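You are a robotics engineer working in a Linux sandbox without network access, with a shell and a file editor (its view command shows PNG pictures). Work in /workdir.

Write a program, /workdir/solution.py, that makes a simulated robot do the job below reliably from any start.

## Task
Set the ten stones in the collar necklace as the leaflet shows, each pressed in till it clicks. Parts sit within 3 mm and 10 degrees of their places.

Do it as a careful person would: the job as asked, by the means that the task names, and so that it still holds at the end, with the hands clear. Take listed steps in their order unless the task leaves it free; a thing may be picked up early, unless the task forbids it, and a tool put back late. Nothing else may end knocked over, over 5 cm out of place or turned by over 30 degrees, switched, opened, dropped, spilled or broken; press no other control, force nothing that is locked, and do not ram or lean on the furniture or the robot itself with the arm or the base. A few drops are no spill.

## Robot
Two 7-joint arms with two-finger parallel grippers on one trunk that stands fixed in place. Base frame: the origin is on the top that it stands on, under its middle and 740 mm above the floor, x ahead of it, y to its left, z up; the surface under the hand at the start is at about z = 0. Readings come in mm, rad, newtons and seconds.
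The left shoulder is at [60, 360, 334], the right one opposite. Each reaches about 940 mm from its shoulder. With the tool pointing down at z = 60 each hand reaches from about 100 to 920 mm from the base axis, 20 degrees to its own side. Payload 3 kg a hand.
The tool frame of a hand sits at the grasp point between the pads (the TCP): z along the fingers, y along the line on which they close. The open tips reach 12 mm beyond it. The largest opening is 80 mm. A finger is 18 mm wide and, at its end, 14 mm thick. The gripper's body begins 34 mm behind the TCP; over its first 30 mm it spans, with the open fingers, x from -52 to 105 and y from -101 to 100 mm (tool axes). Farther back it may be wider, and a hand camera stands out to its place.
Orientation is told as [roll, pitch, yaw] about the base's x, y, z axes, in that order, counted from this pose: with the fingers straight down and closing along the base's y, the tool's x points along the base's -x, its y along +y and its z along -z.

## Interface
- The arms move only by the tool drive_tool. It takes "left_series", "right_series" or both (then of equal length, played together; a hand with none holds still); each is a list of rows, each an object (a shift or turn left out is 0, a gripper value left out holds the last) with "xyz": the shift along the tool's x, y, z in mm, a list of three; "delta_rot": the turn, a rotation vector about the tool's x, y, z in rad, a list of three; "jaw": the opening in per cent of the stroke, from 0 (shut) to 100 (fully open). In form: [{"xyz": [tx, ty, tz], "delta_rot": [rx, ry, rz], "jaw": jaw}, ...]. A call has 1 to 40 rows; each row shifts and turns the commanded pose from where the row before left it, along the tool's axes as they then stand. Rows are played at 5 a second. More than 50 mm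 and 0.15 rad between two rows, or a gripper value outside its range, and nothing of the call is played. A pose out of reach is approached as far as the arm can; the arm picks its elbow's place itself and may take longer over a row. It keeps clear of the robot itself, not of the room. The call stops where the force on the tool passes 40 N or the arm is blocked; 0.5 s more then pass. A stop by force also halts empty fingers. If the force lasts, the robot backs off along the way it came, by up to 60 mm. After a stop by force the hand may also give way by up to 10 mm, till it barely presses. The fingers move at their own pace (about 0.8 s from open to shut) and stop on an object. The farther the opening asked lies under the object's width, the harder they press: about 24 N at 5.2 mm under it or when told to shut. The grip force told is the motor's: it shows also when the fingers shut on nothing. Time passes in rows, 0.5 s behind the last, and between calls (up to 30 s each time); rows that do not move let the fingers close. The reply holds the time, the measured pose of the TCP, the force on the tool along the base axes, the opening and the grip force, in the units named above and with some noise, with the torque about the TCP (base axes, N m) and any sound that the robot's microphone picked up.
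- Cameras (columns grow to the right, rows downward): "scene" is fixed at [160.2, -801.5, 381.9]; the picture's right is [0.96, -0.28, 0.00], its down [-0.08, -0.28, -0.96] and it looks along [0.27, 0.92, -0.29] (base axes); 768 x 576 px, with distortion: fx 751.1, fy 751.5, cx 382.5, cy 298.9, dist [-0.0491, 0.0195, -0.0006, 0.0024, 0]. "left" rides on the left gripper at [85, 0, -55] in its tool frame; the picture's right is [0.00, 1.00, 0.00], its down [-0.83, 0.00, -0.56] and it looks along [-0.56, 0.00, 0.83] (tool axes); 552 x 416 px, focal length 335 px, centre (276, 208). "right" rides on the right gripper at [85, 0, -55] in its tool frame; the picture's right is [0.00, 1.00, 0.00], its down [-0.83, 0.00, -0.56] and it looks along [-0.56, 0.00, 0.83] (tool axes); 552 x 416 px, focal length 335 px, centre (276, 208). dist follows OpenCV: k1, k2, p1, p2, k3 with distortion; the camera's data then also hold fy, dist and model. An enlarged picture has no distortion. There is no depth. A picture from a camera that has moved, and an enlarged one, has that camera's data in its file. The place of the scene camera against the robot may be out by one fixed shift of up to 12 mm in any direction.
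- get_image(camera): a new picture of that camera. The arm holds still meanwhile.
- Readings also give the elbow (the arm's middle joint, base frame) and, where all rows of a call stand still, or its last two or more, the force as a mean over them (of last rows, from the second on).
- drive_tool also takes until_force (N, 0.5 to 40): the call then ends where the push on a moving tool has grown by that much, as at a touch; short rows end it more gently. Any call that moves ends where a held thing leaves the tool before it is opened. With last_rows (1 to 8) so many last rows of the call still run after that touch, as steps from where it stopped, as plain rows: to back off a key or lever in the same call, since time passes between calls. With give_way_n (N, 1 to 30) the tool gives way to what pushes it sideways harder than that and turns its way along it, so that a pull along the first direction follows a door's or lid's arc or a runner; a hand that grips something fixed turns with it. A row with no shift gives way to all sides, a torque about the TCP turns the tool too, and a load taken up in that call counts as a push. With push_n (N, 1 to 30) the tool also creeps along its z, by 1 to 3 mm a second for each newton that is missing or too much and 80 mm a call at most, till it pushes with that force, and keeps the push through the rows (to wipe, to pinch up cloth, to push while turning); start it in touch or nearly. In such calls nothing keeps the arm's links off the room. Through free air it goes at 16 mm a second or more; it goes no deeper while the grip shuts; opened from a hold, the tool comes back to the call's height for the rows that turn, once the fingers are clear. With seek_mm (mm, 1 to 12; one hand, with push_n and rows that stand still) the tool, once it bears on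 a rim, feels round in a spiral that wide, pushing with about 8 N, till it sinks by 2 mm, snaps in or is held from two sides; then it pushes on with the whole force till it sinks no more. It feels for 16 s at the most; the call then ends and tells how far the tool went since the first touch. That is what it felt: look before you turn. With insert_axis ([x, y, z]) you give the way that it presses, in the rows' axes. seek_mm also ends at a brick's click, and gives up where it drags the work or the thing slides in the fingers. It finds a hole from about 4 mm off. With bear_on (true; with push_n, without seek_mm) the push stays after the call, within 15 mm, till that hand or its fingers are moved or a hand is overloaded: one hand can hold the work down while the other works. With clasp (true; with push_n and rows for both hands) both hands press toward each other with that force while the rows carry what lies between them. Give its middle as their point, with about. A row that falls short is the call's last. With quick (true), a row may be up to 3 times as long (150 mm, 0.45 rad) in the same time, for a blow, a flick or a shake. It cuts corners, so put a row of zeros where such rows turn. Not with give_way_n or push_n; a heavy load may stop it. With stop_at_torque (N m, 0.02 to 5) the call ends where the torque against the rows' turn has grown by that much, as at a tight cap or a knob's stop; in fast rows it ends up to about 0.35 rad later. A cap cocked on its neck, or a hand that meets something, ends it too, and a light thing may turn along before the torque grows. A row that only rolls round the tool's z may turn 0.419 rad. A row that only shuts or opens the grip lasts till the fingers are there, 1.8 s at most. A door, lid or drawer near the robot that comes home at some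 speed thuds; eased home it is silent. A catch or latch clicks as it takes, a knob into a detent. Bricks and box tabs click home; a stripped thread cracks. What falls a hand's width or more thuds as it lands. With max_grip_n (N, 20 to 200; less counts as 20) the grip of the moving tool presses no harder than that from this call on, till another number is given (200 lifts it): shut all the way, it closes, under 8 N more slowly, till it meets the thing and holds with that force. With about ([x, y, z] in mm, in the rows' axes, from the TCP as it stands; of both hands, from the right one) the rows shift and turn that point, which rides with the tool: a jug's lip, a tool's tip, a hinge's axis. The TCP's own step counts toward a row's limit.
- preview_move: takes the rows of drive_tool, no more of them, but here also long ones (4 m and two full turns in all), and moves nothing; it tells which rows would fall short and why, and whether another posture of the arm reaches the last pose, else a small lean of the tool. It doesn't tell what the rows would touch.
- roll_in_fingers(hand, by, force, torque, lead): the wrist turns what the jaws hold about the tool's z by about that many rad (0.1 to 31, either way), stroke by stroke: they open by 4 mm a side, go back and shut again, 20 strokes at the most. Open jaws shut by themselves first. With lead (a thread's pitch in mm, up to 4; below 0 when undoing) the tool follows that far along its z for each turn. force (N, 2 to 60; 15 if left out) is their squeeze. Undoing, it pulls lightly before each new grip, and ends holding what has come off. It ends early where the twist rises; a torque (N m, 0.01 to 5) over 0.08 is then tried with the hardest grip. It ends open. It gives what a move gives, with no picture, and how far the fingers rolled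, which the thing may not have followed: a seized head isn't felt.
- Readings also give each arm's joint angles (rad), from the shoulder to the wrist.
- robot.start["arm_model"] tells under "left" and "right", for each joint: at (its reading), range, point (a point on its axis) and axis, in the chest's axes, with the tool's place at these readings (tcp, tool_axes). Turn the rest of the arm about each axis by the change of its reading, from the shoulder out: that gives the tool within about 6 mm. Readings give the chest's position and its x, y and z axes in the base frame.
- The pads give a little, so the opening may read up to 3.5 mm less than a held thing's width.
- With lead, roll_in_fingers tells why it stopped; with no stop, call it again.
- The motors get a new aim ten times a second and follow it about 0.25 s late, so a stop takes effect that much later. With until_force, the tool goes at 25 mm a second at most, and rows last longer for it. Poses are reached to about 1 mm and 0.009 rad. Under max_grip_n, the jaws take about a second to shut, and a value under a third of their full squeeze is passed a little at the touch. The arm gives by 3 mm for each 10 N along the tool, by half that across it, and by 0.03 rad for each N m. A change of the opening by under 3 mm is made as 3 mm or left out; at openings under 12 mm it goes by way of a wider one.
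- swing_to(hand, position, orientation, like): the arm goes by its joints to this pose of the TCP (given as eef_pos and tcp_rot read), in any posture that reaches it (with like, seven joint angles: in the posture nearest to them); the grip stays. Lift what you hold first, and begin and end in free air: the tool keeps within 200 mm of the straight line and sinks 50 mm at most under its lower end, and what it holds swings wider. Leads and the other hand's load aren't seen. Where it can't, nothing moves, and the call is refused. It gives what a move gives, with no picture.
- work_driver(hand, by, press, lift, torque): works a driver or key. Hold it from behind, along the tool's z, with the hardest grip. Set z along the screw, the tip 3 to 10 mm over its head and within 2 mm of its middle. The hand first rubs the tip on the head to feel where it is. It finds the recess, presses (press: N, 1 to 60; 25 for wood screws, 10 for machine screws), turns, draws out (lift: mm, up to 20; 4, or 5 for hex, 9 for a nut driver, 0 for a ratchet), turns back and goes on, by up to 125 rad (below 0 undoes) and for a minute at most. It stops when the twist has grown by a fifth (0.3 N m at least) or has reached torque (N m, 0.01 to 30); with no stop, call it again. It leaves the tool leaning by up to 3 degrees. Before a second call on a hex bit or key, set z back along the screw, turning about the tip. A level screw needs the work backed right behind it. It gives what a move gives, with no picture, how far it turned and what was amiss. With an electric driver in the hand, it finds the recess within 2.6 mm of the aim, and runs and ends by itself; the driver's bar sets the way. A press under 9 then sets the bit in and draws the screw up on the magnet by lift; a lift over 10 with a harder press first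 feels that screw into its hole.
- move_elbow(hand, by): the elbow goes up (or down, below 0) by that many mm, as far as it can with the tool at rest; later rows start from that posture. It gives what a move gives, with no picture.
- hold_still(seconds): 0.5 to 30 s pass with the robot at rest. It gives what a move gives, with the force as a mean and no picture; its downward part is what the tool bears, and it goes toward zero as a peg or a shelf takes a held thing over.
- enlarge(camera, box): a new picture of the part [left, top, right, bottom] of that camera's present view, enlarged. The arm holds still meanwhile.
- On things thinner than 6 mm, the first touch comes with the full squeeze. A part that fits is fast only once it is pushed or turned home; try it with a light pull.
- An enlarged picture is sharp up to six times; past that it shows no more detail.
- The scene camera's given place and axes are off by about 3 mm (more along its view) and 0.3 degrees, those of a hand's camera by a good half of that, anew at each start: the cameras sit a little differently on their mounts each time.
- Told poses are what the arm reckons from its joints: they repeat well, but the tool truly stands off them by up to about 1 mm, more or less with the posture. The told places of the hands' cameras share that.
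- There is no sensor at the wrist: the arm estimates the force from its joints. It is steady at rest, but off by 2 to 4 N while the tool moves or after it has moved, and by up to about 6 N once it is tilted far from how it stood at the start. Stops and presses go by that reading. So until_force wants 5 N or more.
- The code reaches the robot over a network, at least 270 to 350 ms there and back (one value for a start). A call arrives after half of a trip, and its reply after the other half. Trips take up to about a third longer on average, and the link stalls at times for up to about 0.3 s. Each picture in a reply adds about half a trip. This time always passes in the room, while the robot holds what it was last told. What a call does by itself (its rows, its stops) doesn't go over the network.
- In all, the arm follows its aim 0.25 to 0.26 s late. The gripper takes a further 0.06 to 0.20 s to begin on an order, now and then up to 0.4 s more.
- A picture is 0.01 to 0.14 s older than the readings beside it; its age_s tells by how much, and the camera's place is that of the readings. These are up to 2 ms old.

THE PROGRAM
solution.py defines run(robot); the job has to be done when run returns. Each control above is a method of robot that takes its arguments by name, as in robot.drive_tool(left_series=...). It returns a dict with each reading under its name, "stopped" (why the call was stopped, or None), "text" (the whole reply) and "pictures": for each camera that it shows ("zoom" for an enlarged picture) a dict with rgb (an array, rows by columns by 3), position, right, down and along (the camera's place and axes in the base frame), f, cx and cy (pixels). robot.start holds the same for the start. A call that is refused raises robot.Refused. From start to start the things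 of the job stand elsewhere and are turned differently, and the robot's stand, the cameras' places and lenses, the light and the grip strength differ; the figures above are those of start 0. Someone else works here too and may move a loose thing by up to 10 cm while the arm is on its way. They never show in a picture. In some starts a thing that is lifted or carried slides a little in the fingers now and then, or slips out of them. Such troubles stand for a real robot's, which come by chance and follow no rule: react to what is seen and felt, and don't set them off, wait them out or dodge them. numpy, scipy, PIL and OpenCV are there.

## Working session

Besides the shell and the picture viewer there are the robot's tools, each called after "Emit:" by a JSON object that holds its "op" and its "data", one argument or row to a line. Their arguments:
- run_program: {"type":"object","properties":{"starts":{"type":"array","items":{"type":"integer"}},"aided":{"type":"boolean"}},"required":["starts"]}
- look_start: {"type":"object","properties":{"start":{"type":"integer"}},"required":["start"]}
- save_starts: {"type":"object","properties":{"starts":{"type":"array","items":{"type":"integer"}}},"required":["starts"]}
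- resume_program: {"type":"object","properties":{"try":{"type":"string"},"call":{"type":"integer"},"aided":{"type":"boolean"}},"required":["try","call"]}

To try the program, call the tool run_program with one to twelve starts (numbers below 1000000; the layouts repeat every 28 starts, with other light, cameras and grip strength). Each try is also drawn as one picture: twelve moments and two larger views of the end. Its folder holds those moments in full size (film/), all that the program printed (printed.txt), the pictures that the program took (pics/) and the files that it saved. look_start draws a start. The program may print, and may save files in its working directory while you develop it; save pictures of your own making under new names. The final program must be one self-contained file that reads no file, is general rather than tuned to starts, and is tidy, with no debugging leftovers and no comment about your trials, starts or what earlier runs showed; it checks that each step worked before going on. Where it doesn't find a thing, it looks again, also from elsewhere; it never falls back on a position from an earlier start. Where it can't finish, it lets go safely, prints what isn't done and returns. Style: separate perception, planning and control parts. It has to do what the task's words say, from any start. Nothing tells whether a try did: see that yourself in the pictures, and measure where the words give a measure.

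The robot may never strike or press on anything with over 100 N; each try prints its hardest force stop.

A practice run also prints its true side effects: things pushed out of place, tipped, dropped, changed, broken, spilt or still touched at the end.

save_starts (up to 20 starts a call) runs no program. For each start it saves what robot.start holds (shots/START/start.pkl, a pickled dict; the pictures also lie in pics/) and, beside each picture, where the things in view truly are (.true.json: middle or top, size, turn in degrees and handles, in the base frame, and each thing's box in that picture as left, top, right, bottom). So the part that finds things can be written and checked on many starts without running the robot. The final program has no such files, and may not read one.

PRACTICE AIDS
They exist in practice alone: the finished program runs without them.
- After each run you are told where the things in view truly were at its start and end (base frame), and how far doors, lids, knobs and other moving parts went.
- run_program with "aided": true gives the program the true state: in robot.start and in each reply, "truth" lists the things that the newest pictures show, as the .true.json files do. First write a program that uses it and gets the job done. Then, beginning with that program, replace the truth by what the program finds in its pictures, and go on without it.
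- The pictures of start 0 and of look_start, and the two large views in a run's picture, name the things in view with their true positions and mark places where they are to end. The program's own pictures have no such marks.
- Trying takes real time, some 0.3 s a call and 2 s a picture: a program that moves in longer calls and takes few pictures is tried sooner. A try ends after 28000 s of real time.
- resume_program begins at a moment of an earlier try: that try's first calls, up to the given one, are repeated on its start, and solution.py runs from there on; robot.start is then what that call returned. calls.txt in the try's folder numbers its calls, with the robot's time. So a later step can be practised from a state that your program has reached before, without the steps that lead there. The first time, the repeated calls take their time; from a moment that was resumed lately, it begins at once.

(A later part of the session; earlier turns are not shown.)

View /workdir/dev/sheet0.png

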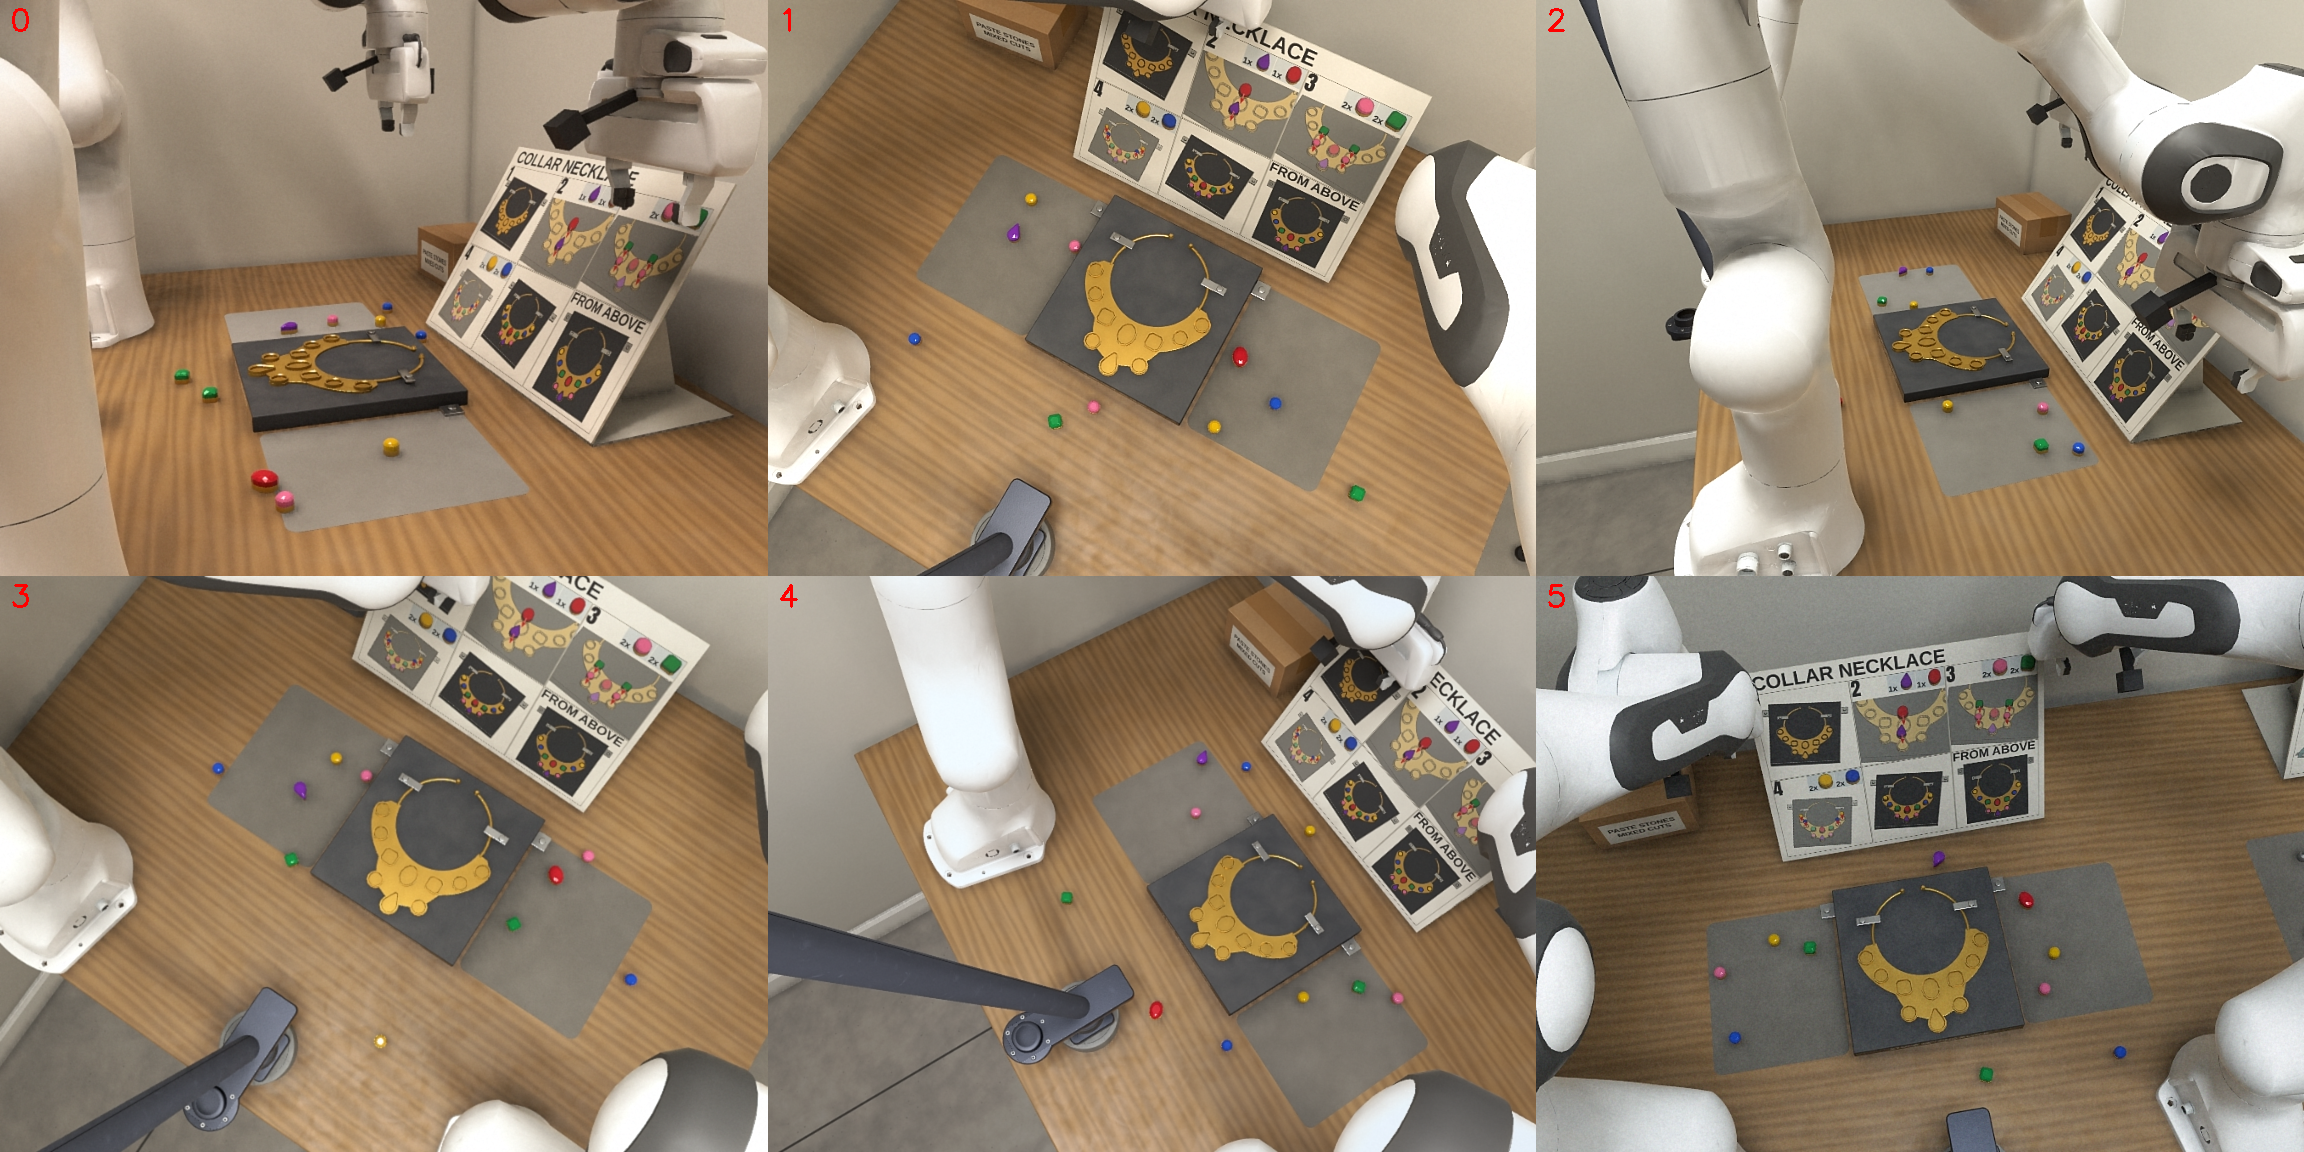

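View /workdir/dev/sheet6.png

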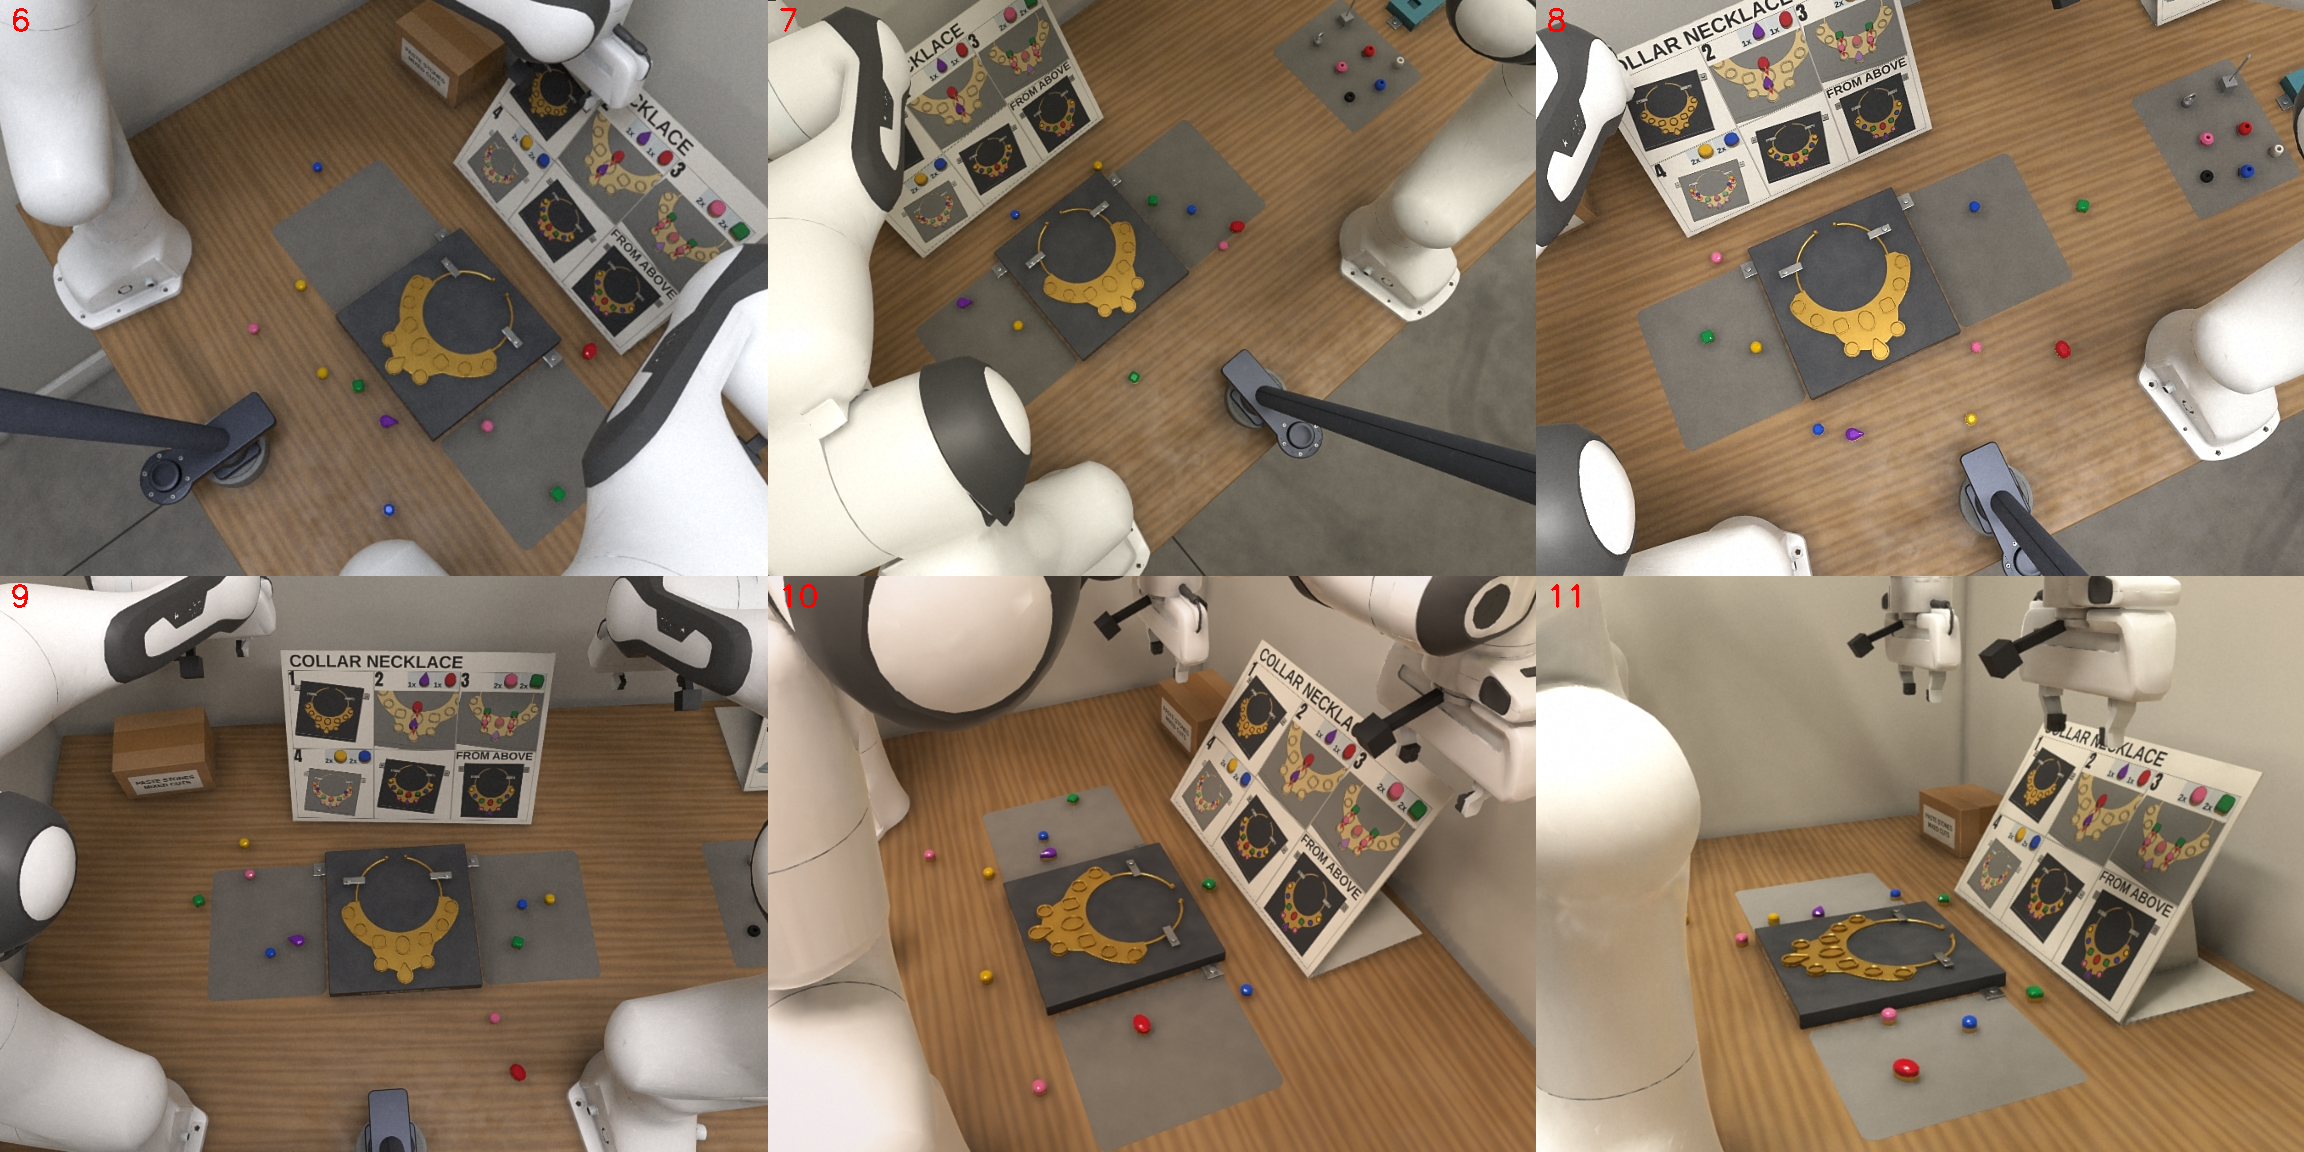

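```bash
cd /workdir && cat > solution.py <<'E'
import numpy as np, pickle
def run(robot):
    print(robot.start.get('truth'))
    r=robot.enlarge(camera='scene',box=[275,65,565,255]); print(r['text']); print({k:v for k,v in r['pictures']['zoom'].items() if k!='rgb'}, r['pictures']['zoom']['rgb'].shape)
    for b in ([280,90,400,180],[365,90,465,175],[450,90,555,175],[285,170,385,245],[365,170,465,245],[445,170,545,245],[320,265,490,420]):
        r=robot.enlarge(camera='scene',box=b)
        print({k:v for k,v in r['pictures']['zoom'].items() if k!='rgb'}, r['pictures']['zoom']['rgb'].shape, r.get('t'))
    print(r.keys())
    print(dir(robot))
E
```

```text
(no output)
```

Emit:
{"op": "run_program", "data": {
  "starts": [9],
  "aided": true
}}

```text
start 9: the program ran to its end; ended at 4 s after 8 calls; force stops 0; side effects: none; picture: runs/004_start9/film.png
truly, at the start (base frame, mm): oval stone middle [100.0, -197.0, 8.0], turned 122.0 degrees; pear stone middle [332.0, 132.0, 8.0], turned -14.0 degrees; square stone middle [412.0, 294.0, 8.0], turned -162.0 degrees; round stone middle [371.0, -244.0, 8.0], turned 179.0 degrees; round stone middle [516.0, 220.0, 8.0], turned -73.0 degrees; round stone middle [184.0, -173.0, 8.0], turned -124.0 degrees; square stone middle [305.0, -227.0, 8.0], turned -113.0 degrees; round stone middle [312.0, 173.0, 8.0], turned -96.0 degrees; round stone middle [377.0, -291.0, 8.0], turned 126.0 degrees; round stone middle [455.0, 209.0, 8.0], turned -25.0 degrees; sealed paste carton middle [690.0, 360.0, 45.0], turned -86.0 degrees; leaflet middle [636.0, -82.0, 133.0], turned -95.0 degrees; end loop middle [425.0, -656.0, 16.0], turned -90.0 degrees
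truly, at the end (base frame, mm): oval stone middle [100.0, -197.0, 8.0], turned 122.0 degrees; pear stone middle [332.0, 132.0, 8.0], turned -14.0 degrees; square stone middle [412.0, 294.0, 8.0], turned -162.0 degrees; round stone middle [371.0, -244.0, 8.0], turned 179.0 degrees; round stone middle [516.0, 220.0, 8.0], turned -73.0 degrees; round stone middle [184.0, -173.0, 8.0], turned -124.0 degrees; square stone middle [305.0, -227.0, 8.0], turned -113.0 degrees; round stone middle [312.0, 173.0, 8.0], turned -96.0 degrees; round stone middle [377.0, -291.0, 8.0], turned 126.0 degrees; round stone middle [455.0, 209.0, 8.0], turned -25.0 degrees; sealed paste carton middle [690.0, 360.0, 45.0], turned -86.0 degrees; leaflet middle [636.0, -82.0, 133.0], turned -95.0 degrees; end loop middle [425.0, -656.0, 16.0], turned -90.0 degrees
), 'down': array([-0.8973,  0.0579, -0.4375]), 'along': array([ 0.4366, -0.0282, -0.8992]), 'f': 1830.4, 'cx': 285.3, 'cy': 655.3, 'age_s': 0.018} (576, 768, 3)
{'position': array([ -65.7,   11.6, 1071. ]), 'right': array([-0.0644, -0.9979,  0.    ]), 'down': array([-0.8973,  0.0579, -0.4375]), 'along': array([ 0.4366, -0.0282, -0.8992]), 'f': 4406.2, 'cx': 655.7, 'cy': 1329.7, 'age_s': 0.027} (576, 768, 3) None
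{'position': array([ -65.7,   11.6, 1071. ]), 'right': array([-0.0644, -0.9979,  0.    ]), 'down': array([-0.8973,  0.0579, -0.4375]), 'along': array([ 0.4366, -0.0282, -0.8992]), 'f': 4677.4, 'cx': 165.4, 'cy': 1409.3, 'age_s': 0.035} (576, 768, 3) None
{'position': array([ -65.7,   11.6, 1071. ]), 'right': array([-0.0644, -0.9979,  0.    ]), 'down': array([-0.8973,  0.0579, -0.4375]), 'along': array([ 0.4366, -0.0282, -0.8992]), 'f': 4668.2, 'cx': -423.9, 'cy': 1408.2, 'age_s': 0.02} (576, 768, 3) None
{'position': array([ -65.7,   11.6, 1071. ]), 'right': array([-0.0644, -0.9979,  0.    ]), 'down': array([-0.8973,  0.0579, -0.4375]), 'along': array([ 0.4366, -0.0282, -0.8992]), 'f': 5316.2, 'cx': 748.6, 'cy': 987.4, 'age_s': 0.038} (576, 768, 3) None
{'position': array([ -65.7,   11.6, 1071. ]), 'right': array([-0.0644, -0.9979,  0.    ]), 'down': array([-0.8973,  0.0579, -0.4375]), 'along': array([ 0.4366, -0.0282, -0.8992]), 'f': 5328.2, 'cx': 135.3, 'cy': 988.4, 'age_s': 0.046} (576, 768, 3) None
{'position': array([ -65.7,   11.6, 1071. ]), 'right': array([-0.0644, -0.9979,  0.    ]), 'down': array([-0.8973,  0.0579, -0.4375]), 'along': array([ 0.4366, -0.0282, -0.8992]), 'f': 5316.2, 'cx': -477.1, 'cy': 987.4, 'age_s': 0.031} (576, 768, 3) None
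{'position': array([ -65.7,   11.6, 1071. ]), 'right': array([-0.0644, -0.9979,  0.    ]), 'down': array([-0.8973,  0.0579, -0.4375]), 'along': array([ 0.4366, -0.0282, -0.8992]), 'f': 2579.5, 'cx': 300.6, 'cy': 125.7, 'age_s': 0.03} (576, 768, 3) None
dict_keys(['stopped', 'text', '3.71 times; it has an f, cx and cy of its own', 'truth', 'pictures'])
['Refused', '__class__', '__delattr__', '__dict__', '__dir__', '__doc__', '__eq__', '__firstlineno__', '__format__', '__ge__', '__getattr__', '__getattribute__', '__getstate__', '__gt__', '__hash__', '__init__', '__init_subclass__', '__le__', '__lt__', '__module__', '__ne__', '__new__', '__reduce__', '__reduce_ex__', '__repr__', '__setattr__', '__sizeof__', '__static_attributes__', '__str__', '__subclasshook__', '__weakref__', '_answer', '_n', 'start']
```

```bash
cd /workdir && ls -R runs/004_start9 | head -60; head -c 1500 runs/004_start9/printed.txt; python3 -c "
import cv2,numpy as np,glob
f=sorted(glob.glob('runs/004_start9/pics/*zoom*.png'));print(f)
ims=[cv2.imread(x) for x in f]
cv2.imwrite('dev/a.png',np.vstack([np.hstack(ims[1:4]),np.hstack(ims[4:7])]))
"
```

```text
runs/004_start9:
calls.txt
film
film.png
pics
printed.txt
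solution.py

runs/004_start9/film:
00_0s.png
01_0s.png
02_0s.png
03_0s.png
04_0s.png
05_0s.png
06_4s.png
07_4s.png
08_4s.png
09_4s.png
10_4s.png
11_4s.png

runs/004_start9/pics:
000_left.json
000_left.png
000_right.json
000_right.png
000_scene.json
000_scene.png
001_zoom.json
001_zoom.png
002_zoom.json
002_zoom.png
003_zoom.json
003_zoom.png
004_zoom.json
004_zoom.png
005_zoom.json
005_zoom.png
006_zoom.json
006_zoom.png
007_zoom.json
007_zoom.png
008_zoom.json
008_zoom.png
[{'name': 'oval stone', 'centre': [100.0, -197.0, 8.0], 'size': [21.0, 28.0, 16.0], 'yaw': 122.0, 'tilt': 0, 'foot_top_z': [0.0, 16.0]}, {'name': 'pear stone', 'centre': [332.0, 132.0, 8.0], 'size': [19.0, 28.0, 16.0], 'yaw': -14.0, 'tilt': 0, 'foot_top_z': [0.0, 16.0]}, {'name': 'square stone', 'centre': [412.0, 294.0, 8.0], 'size': [18.0, 18.0, 16.0], 'yaw': -162.0, 'tilt': 0, 'foot_top_z': [0.0, 16.0]}, {'name': 'round stone', 'centre': [371.0, -244.0, 8.0], 'size': [17.0, 17.0, 16.0], 'yaw': 179.0, 'tilt': 0, 'foot_top_z': [0.0, 16.0]}, {'name': 'round stone', 'centre': [516.0, 220.0, 8.0], 'size': [17.0, 17.0, 16.0], 'yaw': -73.0, 'tilt': 0, 'foot_top_z': [0.0, 16.0]}, {'name': 'round stone', 'centre': [184.0, -173.0, 8.0], 'size': [17.0, 17.0, 16.0], 'yaw': -124.0, 'tilt': 0, 'foot_top_z': [0.0, 16.0]}, {'name': 'square stone', 'centre': [305.0, -227.0, 8.0], 'size': [18.0, 18.0, 16.0], 'yaw': -113.0, 'tilt': 0, 'foot_top_z': [0.0, 16.0]}, {'name': 'round stone', 'centre': [312.0, 173.0, 8.0], 'size': [17.0, 17.0, 16.0], 'yaw': -96.0, 'tilt': 0, 'foot_top_z': [0.0, 16.0]}, {'name': 'round stone', 'centre': [377.0, -291.0, 8.0], 'size': [17.0, 17.0, 16.0], 'yaw': 126.0, 'tilt': 0, 'foot_top_z': [0.0, 16.0]}, {'name': 'round stone', 'centre': [455.0, 209.0, 8.0], 'size': [17.0, 17.0, 16.0], 'yaw':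 -25.0, 'tilt': 0, 'foot_top_z': [0.0, 16.0]}, {'name': 'sealed paste carton', 'centre': [690.0, 360.0, 45.0], 'size': [160.0, 120.0, 90.0], 'yaw': -86.0, 'tilt': 0, 'foot_top_z'['runs/004_start9/pics/001_zoom.png', 'runs/004_start9/pics/002_zoom.png', 'runs/004_start9/pics/003_zoom.png', 'runs/004_start9/pics/004_zoom.png', 'runs/004_start9/pics/005_zoom.png', 'runs/004_start9/pics/006_zoom.png', 'runs/004_start9/pics/007_zoom.png', 'runs/004_start9/pics/008_zoom.png']
```

View /workdir/dev/a.png

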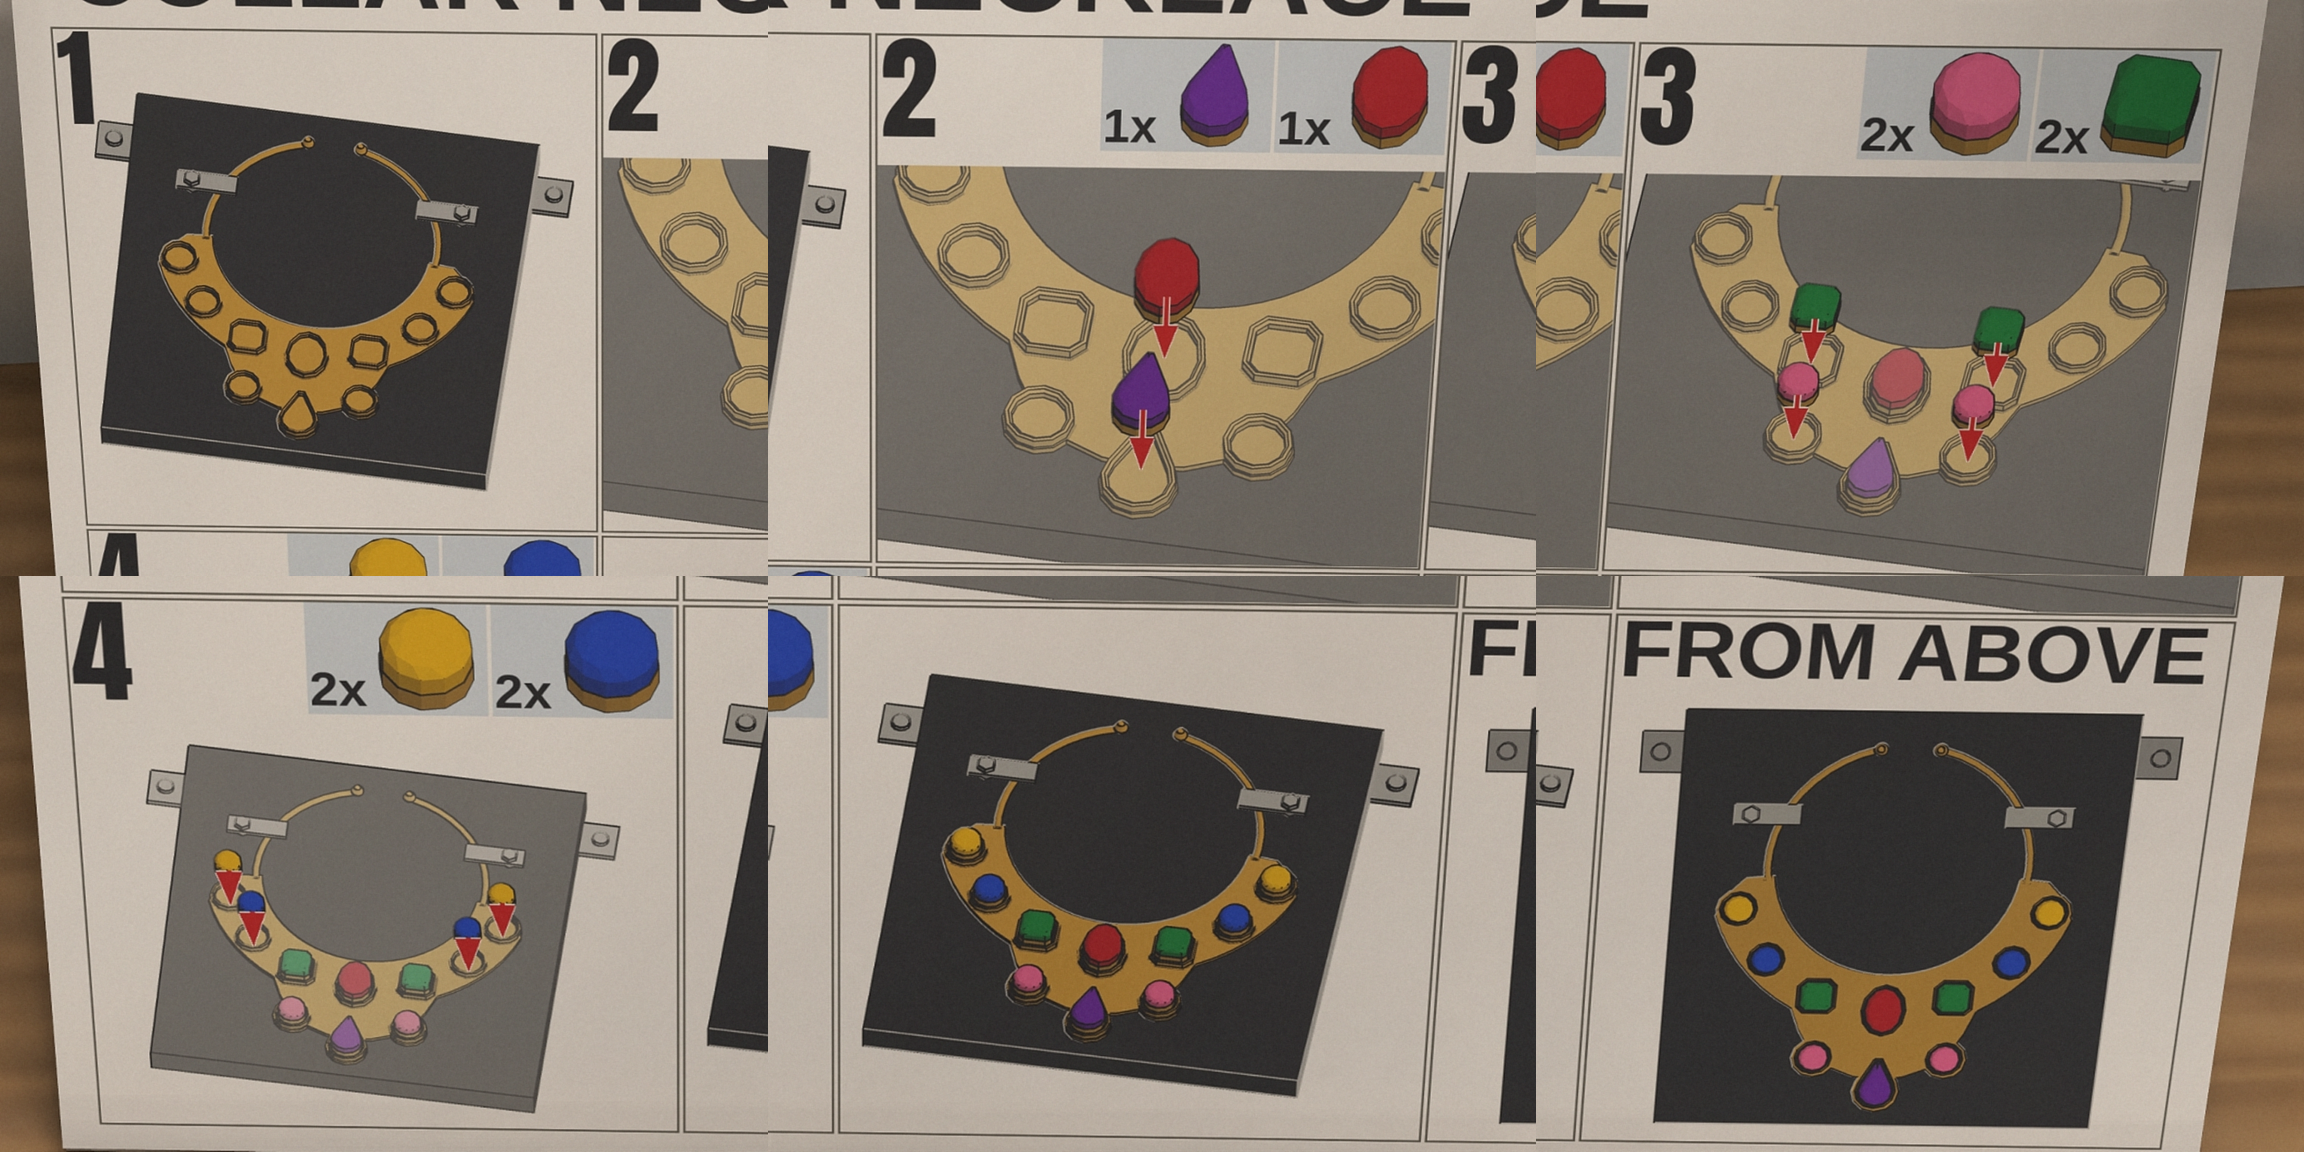

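View /workdir/runs/004_start9/film.png

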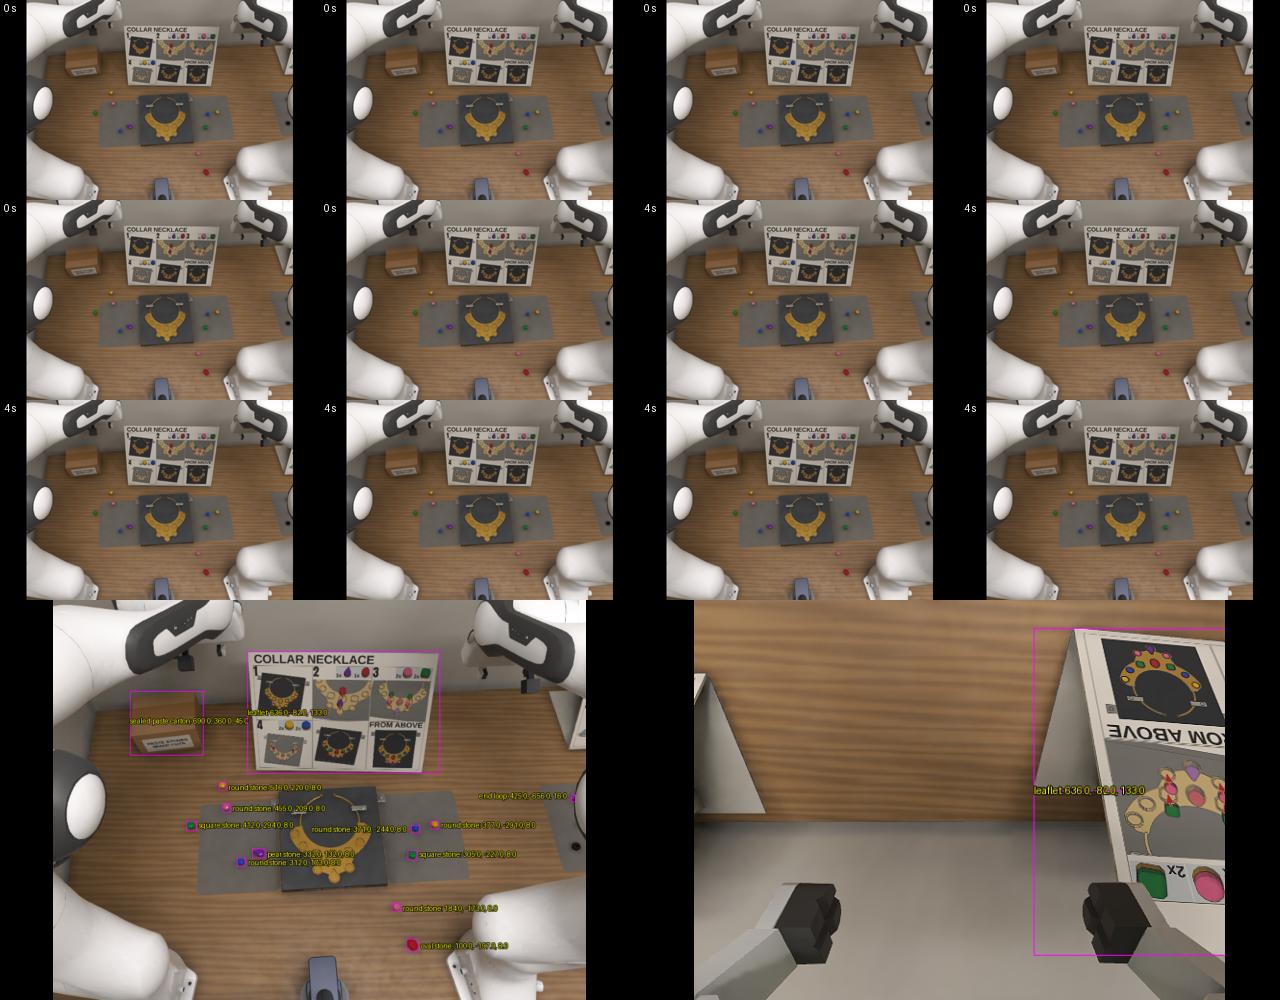

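```bash
cd /workdir && cat > dev/lib0.py <<'E'
import numpy as np, pickle, cv2
from scipy.spatial.transform import Rotation as Rot
DOWN=np.diag([-1.,1,-1])
def rpy2R(rpy): return Rot.from_euler('xyz',rpy).as_matrix()@DOWN
def pose(r,h): return np.array(r[h+'_eef_pos'],float), rpy2R(r[h+'_tcp_rot'])
LOG=[]
class Arm:
    def __init__(s,robot,h):
        s.robot=robot;s.h=h;s.p,s.R=pose(robot.start,h);s.r=robot.start
    def rows(s,p,R,step=40,ang=0.14,jaw=None,p0=None,R0=None):
        p0=s.p if p0 is None else p0; R0=s.R if R0 is None else R0
        p=np.array(p,float);rv=Rot.from_matrix(R0.T@R).as_rotvec()
        n=int(max(1,np.ceil(np.linalg.norm(p-p0)/step),np.ceil(np.linalg.norm(rv)/ang)))
        out=[];Rc=R0
        for i in range(n):
            row={'xyz':(Rc.T@(p-p0)/n).tolist(),'delta_rot':(rv/n).tolist()}
            if jaw is not None: row['jaw']=jaw
            out.append(row);Rc=Rc@Rot.from_rotvec(rv/n).as_matrix()
        return out
    def go(s,p,rpy,jaw=None,step=40,hold=0,show=False,**k):
        R=rpy2R(rpy)
        rows=s.rows(p,R,step=step,jaw=jaw)+[{}]*0+[{'xyz':[0,0,0]}]*hold
        r=s.robot.drive_tool(**{s.h+'_series':rows},**k)
        s.r=r
        s.p,s.R=pose(r,s.h)
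        h=s.h
        print('go',h,np.round(p,1),np.round(rpy,3),'->',r[h+'_eef_pos'],r[h+'_tcp_rot'],'F',r[h+'_ft_force'],'gap',r[h+'_finger_gap'],r[h+'_finger_force'],'t',r['t'],r['stopped'],list(r['pictures']))
        if show: print(r['text'])
        return r
    def zoom(s,box,tag=''):
        r=s.robot.enlarge(camera=s.h,box=box)
        p=r['pictures']['zoom'];LOG.append((tag,dict(p),{k:v for k,v in s.r.items() if k not in('pictures',)}))
        return p
    def pic(s,tag=''):
        r=s.robot.get_image(camera=s.h)
        p=r['pictures'][s.h];LOG.append((tag,dict(p),{k:v for k,v in s.r.items() if k not in('pictures',)}))
        return p
def save(): pickle.dump(LOG,open('log.pkl','wb'))
E
cat dev/lib0.py > solution.py; cat >> solution.py <<'E'
def run(robot):
    L=Arm(robot,'left');R=Arm(robot,'right')
    L.go([400,200,330],[0,0,0],show=True)
    print(robot.preview_move(left_series=L.rows([90,50,30],rpy2R([0,0,0]),step=1000,ang=3))['text'])
    print(robot.preview_move(left_series=L.rows([90,50,30],rpy2R([0,0,-1.57]),step=1000,ang=3))['text'])
    print(robot.preview_move(left_series=L.rows([90,50,30],rpy2R([0,0,1.57]),step=1000,ang=3))['text'])
    print(robot.preview_move(left_series=L.rows([90,50,30],rpy2R([0,0,3.1]),step=1000,ang=3))['text'])
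    print(robot.preview_move(left_series=L.rows([90,50,30],rpy2R([0,0,-3.1]),step=1000,ang=3))['text'])
    L.go([270,-45,170],[0,0,0]); L.pic('a'); L.zoom([138,104,414,312],'a2')
    L.go([330,-45,130],[0,0.597,0]); L.pic('b'); L.zoom([138,104,414,312],'b2')
    L.go([300,-45,70],[0,0,0]); L.pic('c'); L.zoom([138,104,414,312],'c2'); L.zoom([230,170,322,239],'c3')
    L.go([332,132,70],[0,0,0]); L.pic('d'); L.zoom([230,170,322,239],'d3')
    L.go([332,132,24],[0,0,0],jaw=50); L.pic('e'); L.zoom([180,270,372,414],'e3')
    L.go([332,132,124],[0,0,0],jaw=0); L.pic('f'); L.zoom([180,270,372,414],'f3')
    save()
E
```

```text
(no output)
```

Emit:
{"op": "run_program", "data": {
  "starts": [9]
}}

```text
start 9: the program ran to its end; ended at 20 s after 25 calls; force stops 0; side effects: none; picture: runs/005_start9/film.png
truly, at the start (base frame, mm): oval stone middle [100.0, -197.0, 8.0], turned 122.0 degrees; pear stone middle [332.0, 132.0, 8.0], turned -14.0 degrees; square stone middle [412.0, 294.0, 8.0], turned -162.0 degrees; round stone middle [371.0, -244.0, 8.0], turned 179.0 degrees; round stone middle [516.0, 220.0, 8.0], turned -73.0 degrees; round stone middle [184.0, -173.0, 8.0], turned -124.0 degrees; square stone middle [305.0, -227.0, 8.0], turned -113.0 degrees; round stone middle [312.0, 173.0, 8.0], turned -96.0 degrees; round stone middle [377.0, -291.0, 8.0], turned 126.0 degrees; round stone middle [455.0, 209.0, 8.0], turned -25.0 degrees; sealed paste carton middle [690.0, 360.0, 45.0], turned -86.0 degrees; leaflet middle [636.0, -82.0, 133.0], turned -95.0 degrees; end loop middle [425.0, -656.0, 16.0], turned -90.0 degrees
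truly, at the end (base frame, mm): oval stone middle [100.0, -197.0, 8.0], turned 122.0 degrees; pear stone middle [332.0, 132.0, 8.0], turned -14.0 degrees; square stone middle [412.0, 294.0, 8.0], turned -162.0 degrees; round stone middle [371.0, -244.0, 8.0], turned 179.0 degrees; round stone middle [516.0, 220.0, 8.0], turned -73.0 degrees; round stone middle [184.0, -173.0, 8.0], turned -124.0 degrees; square stone middle [305.0, -227.0, 8.0], turned -113.0 degrees; round stone middle [312.0, 173.0, 8.0], turned -96.0 degrees; round stone middle [377.0, -291.0, 8.0], turned 126.0 degrees; round stone middle [455.0, 209.0, 8.0], turned -25.0 degrees; leaflet middle [636.0, -82.0, 133.0], turned -95.0 degrees; end loop middle [425.0, -656.0, 16.0], turned -90.0 degrees; sealed paste carton middle [690.0, 360.0, 45.0], turned -86.0 degrees
go left [400 200 330] [0 0 0] -> [399.9, 199.8, 329.3] [0.0, -0.005, 0.0] F [1.1, 1.7, -0.6] gap 79.9 0.2 t 1.9 None []
t: 1.9
left_eef_pos: [399.9, 199.8, 329.3]
left_tcp_rot: [0.0, -0.005, 0.0]
left_ft_force: [1.1, 1.7, -0.6]
left_wrist_torque: [-0.05, 0.14, 0.03]
left_finger_gap: 79.9
left_finger_force: 0.2
left_joint angles: [0.271, -0.539, 0.161, 2.604, 0.091, 1.068, 0.365]
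left_elbow: [-33.0, 371.8, 646.9]
right_eef_pos: [567.6, -399.8, 321.2]
right_tcp_rot: [0.0, 0.0, 0.003]
right_ft_force: [-0.6, 1.1, 0.0]
right_wrist_torque: [-0.07, -0.07, -0.03]
right_finger_gap: 79.9
right_finger_force: 0.1
right_joint angles: [-0.082, -0.101, 0.003, 2.217, 0.0, 1.026, -0.082]
right_elbow: [109.9, -364.1, 657.0]
left joints allow a turn about the tool's z of: [5.061, -2.269]
chest position: [0.0, 0.2, 334.0]
chest axes: [[1.0, 0.0001, 0.0], [-0.0001, 1.0, 0.0], [0.0, 0.0, 1.0]]
every row is in reach
left hand would fall short: row 1 (row 1: the arm would meet the robot's body; short by 21.0 mm and 0.07 rad; no clear posture reaches the last pose from here; it does with the tool turned by [0.0, 0.524, 0.0] rad about the base axes)
left hand would fall short: row 1 (row 1: the arm would meet the robot's body; short by 49.0 mm and 0.175 rad; no clear posture reaches the last pose from here; it does with the tool turned by [0.0, 0.524, 0.0] rad about the base axes)
left hand would fall short: row 2 (row 2: joint 2, 7 at its end (1 is at the shoulder); short by 172.0 mm and 1.169 rad; another posture of the arm reaches the last pose)
every row is in reach
go left [270 -45 170] [0 0 0] -> [268.6, -45.1, 171.4] [0.002, 0.0, 0.0] F [0.6, 0.9, 0.0] gap 79.9 0.1 t 5.8 None []
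go left [330 -45 130] [0.    0.597 0.   ] -> [331.3, -45.4, 129.4] [-0.009, 0.602, -0.009] F [1.5, -0.2, -2.2] gap 79.9 0.1 t 8.5 None []
go left [300 -45  70] [0 0 0] -> [299.9, -44.8, 70.6] [0.009, 0.002, 0.003] F [2.5, 1.7, -0.9] gap 79.9 0.0 t 11.2 None []
go left [332 132  70] [0 0 0] -> [331.1, 132.9, 68.6] [-0.003, 0.002, 0.004] F [1.2, 0.1, -1.5] gap 79.9 0.0 t 14.3 None []
go left [332 132  24] [0 0 0] -> [332.6, 131.8, 24.5] [0.003, -0.005, -0.004] F [0.3, 0.4, -1.6] gap 40.1 0.1 t 16.3 None []
go left [332 132 124] [0 0 0] -> [332.0, 131.4, 124.0] [-0.002, 0.002, 0.002] F [2.2, 0.4, -2.0] gap 0.0 26.3 t 18.6 None []
```

```bash
cd /workdir && ls runs/005_start9 runs/005_start9/pics | head -50; cat > dev/mont.py <<'E'
import cv2,numpy as np,sys
def mont(ims,out,cols=3,w=None):
    H=max(i.shape[0] for i in ims);W=max(i.shape[1] for i in ims)
    ims=[cv2.copyMakeBorder(i,0,H-i.shape[0],0,W-i.shape[1],0) for i in ims]
    while len(ims)%cols: ims.append(np.zeros_like(ims[0]))
    m=np.vstack([np.hstack(ims[i:i+cols]) for i in range(0,len(ims),cols)])
    if w: m=cv2.resize(m,None,fx=w/m.shape[1],fy=w/m.shape[1],interpolation=cv2.INTER_AREA)
    cv2.imwrite(out,m)
if __name__=='__main__':
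    mont([cv2.imread(f) for f in sys.argv[3:]],sys.argv[1],int(sys.argv[2]))
E
python3 -c "
import pickle,sys;sys.path.insert(0,'dev')
from mont import *
L=pickle.load(open('runs/005_start9/log.pkl','rb'))
for t,p,r in L: print(t,p['rgb'].shape,p['f'],p['cx'],p['cy'],p['position'],p['along'])
mont([p['rgb'][:,:,::-1] for t,p,r in L[:7] if t!='a2'],'dev/a.png',3)
mont([p['rgb'][:,:,::-1] for t,p,r in L[7:]],'dev/b.png',3)
"
```

```text
runs/005_start9:
calls.txt
film
film.png
log.pkl
pics
printed.txt
solution.py

runs/005_start9/pics:
000_left.json
000_left.png
000_right.json
000_right.png
000_scene.json
000_scene.png
009_left.json
009_left.png
010_zoom.json
010_zoom.png
012_left.json
012_left.png
013_zoom.json
013_zoom.png
016_left.json
016_left.png
017_zoom.json
017_zoom.png
018_zoom.json
018_zoom.png
020_left.json
020_left.png
021_zoom.json
021_zoom.png
024_left.json
024_left.png
025_zoom.json
025_zoom.png
027_left.json
027_left.png
028_zoom.json
028_zoom.png
a (416, 552, 3) 335.3 276.0 208.0 [185.4 -45.2 227.5] [ 5.557e-01  3.000e-04 -8.314e-01]
a2 (416, 552, 3) 670.7 276.0 208.0 [185.5 -45.2 227.5] [ 5.547e-01  8.000e-04 -8.321e-01]
b (416, 552, 3) 335.3 276.0 208.0 [292.9 -44.5 223.3] [-0.0045 -0.0074 -1.    ]
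b2 (416, 552, 3) 670.7 276.0 208.0 [292.7 -44.5 223.3] [-0.0037 -0.0074 -1.    ]
c (416, 552, 3) 335.3 276.0 208.0 [215.6 -45.9 125.9] [ 0.5616  0.0085 -0.8273]
c2 (416, 552, 3) 670.7 276.0 208.0 [215.6 -45.9 125.9] [ 0.5614  0.0087 -0.8274]
c3 (416, 552, 3) 2012.0 276.0 229.0 [215.7 -46.  125.9] [ 0.5613  0.0087 -0.8275]
d (416, 552, 3) 335.3 276.0 208.0 [246.9 131.8 124.2] [ 0.5611  0.0024 -0.8278]
d3 (416, 552, 3) 2012.0 276.0 229.0 [246.9 131.5 124.3] [ 0.5612  0.0027 -0.8277]
e (416, 552, 3) 335.3 276.0 208.0 [248.  132.   79.6] [ 5.667e-01 -6.000e-04 -8.240e-01]
e3 (416, 552, 3) 964.1 276.0 -177.2 [247.9 132.   79.6] [ 5.669e-01 -7.000e-04 -8.238e-01]
f (416, 552, 3) 335.3 276.0 208.0 [248.1 131.2 179.7] [ 5.599e-01  1.000e-04 -8.286e-01]
f3 (416, 552, 3) 964.1 276.0 -177.2 [248.1 131.3 179.6] [ 5.597e-01  2.000e-04 -8.288e-01]
```

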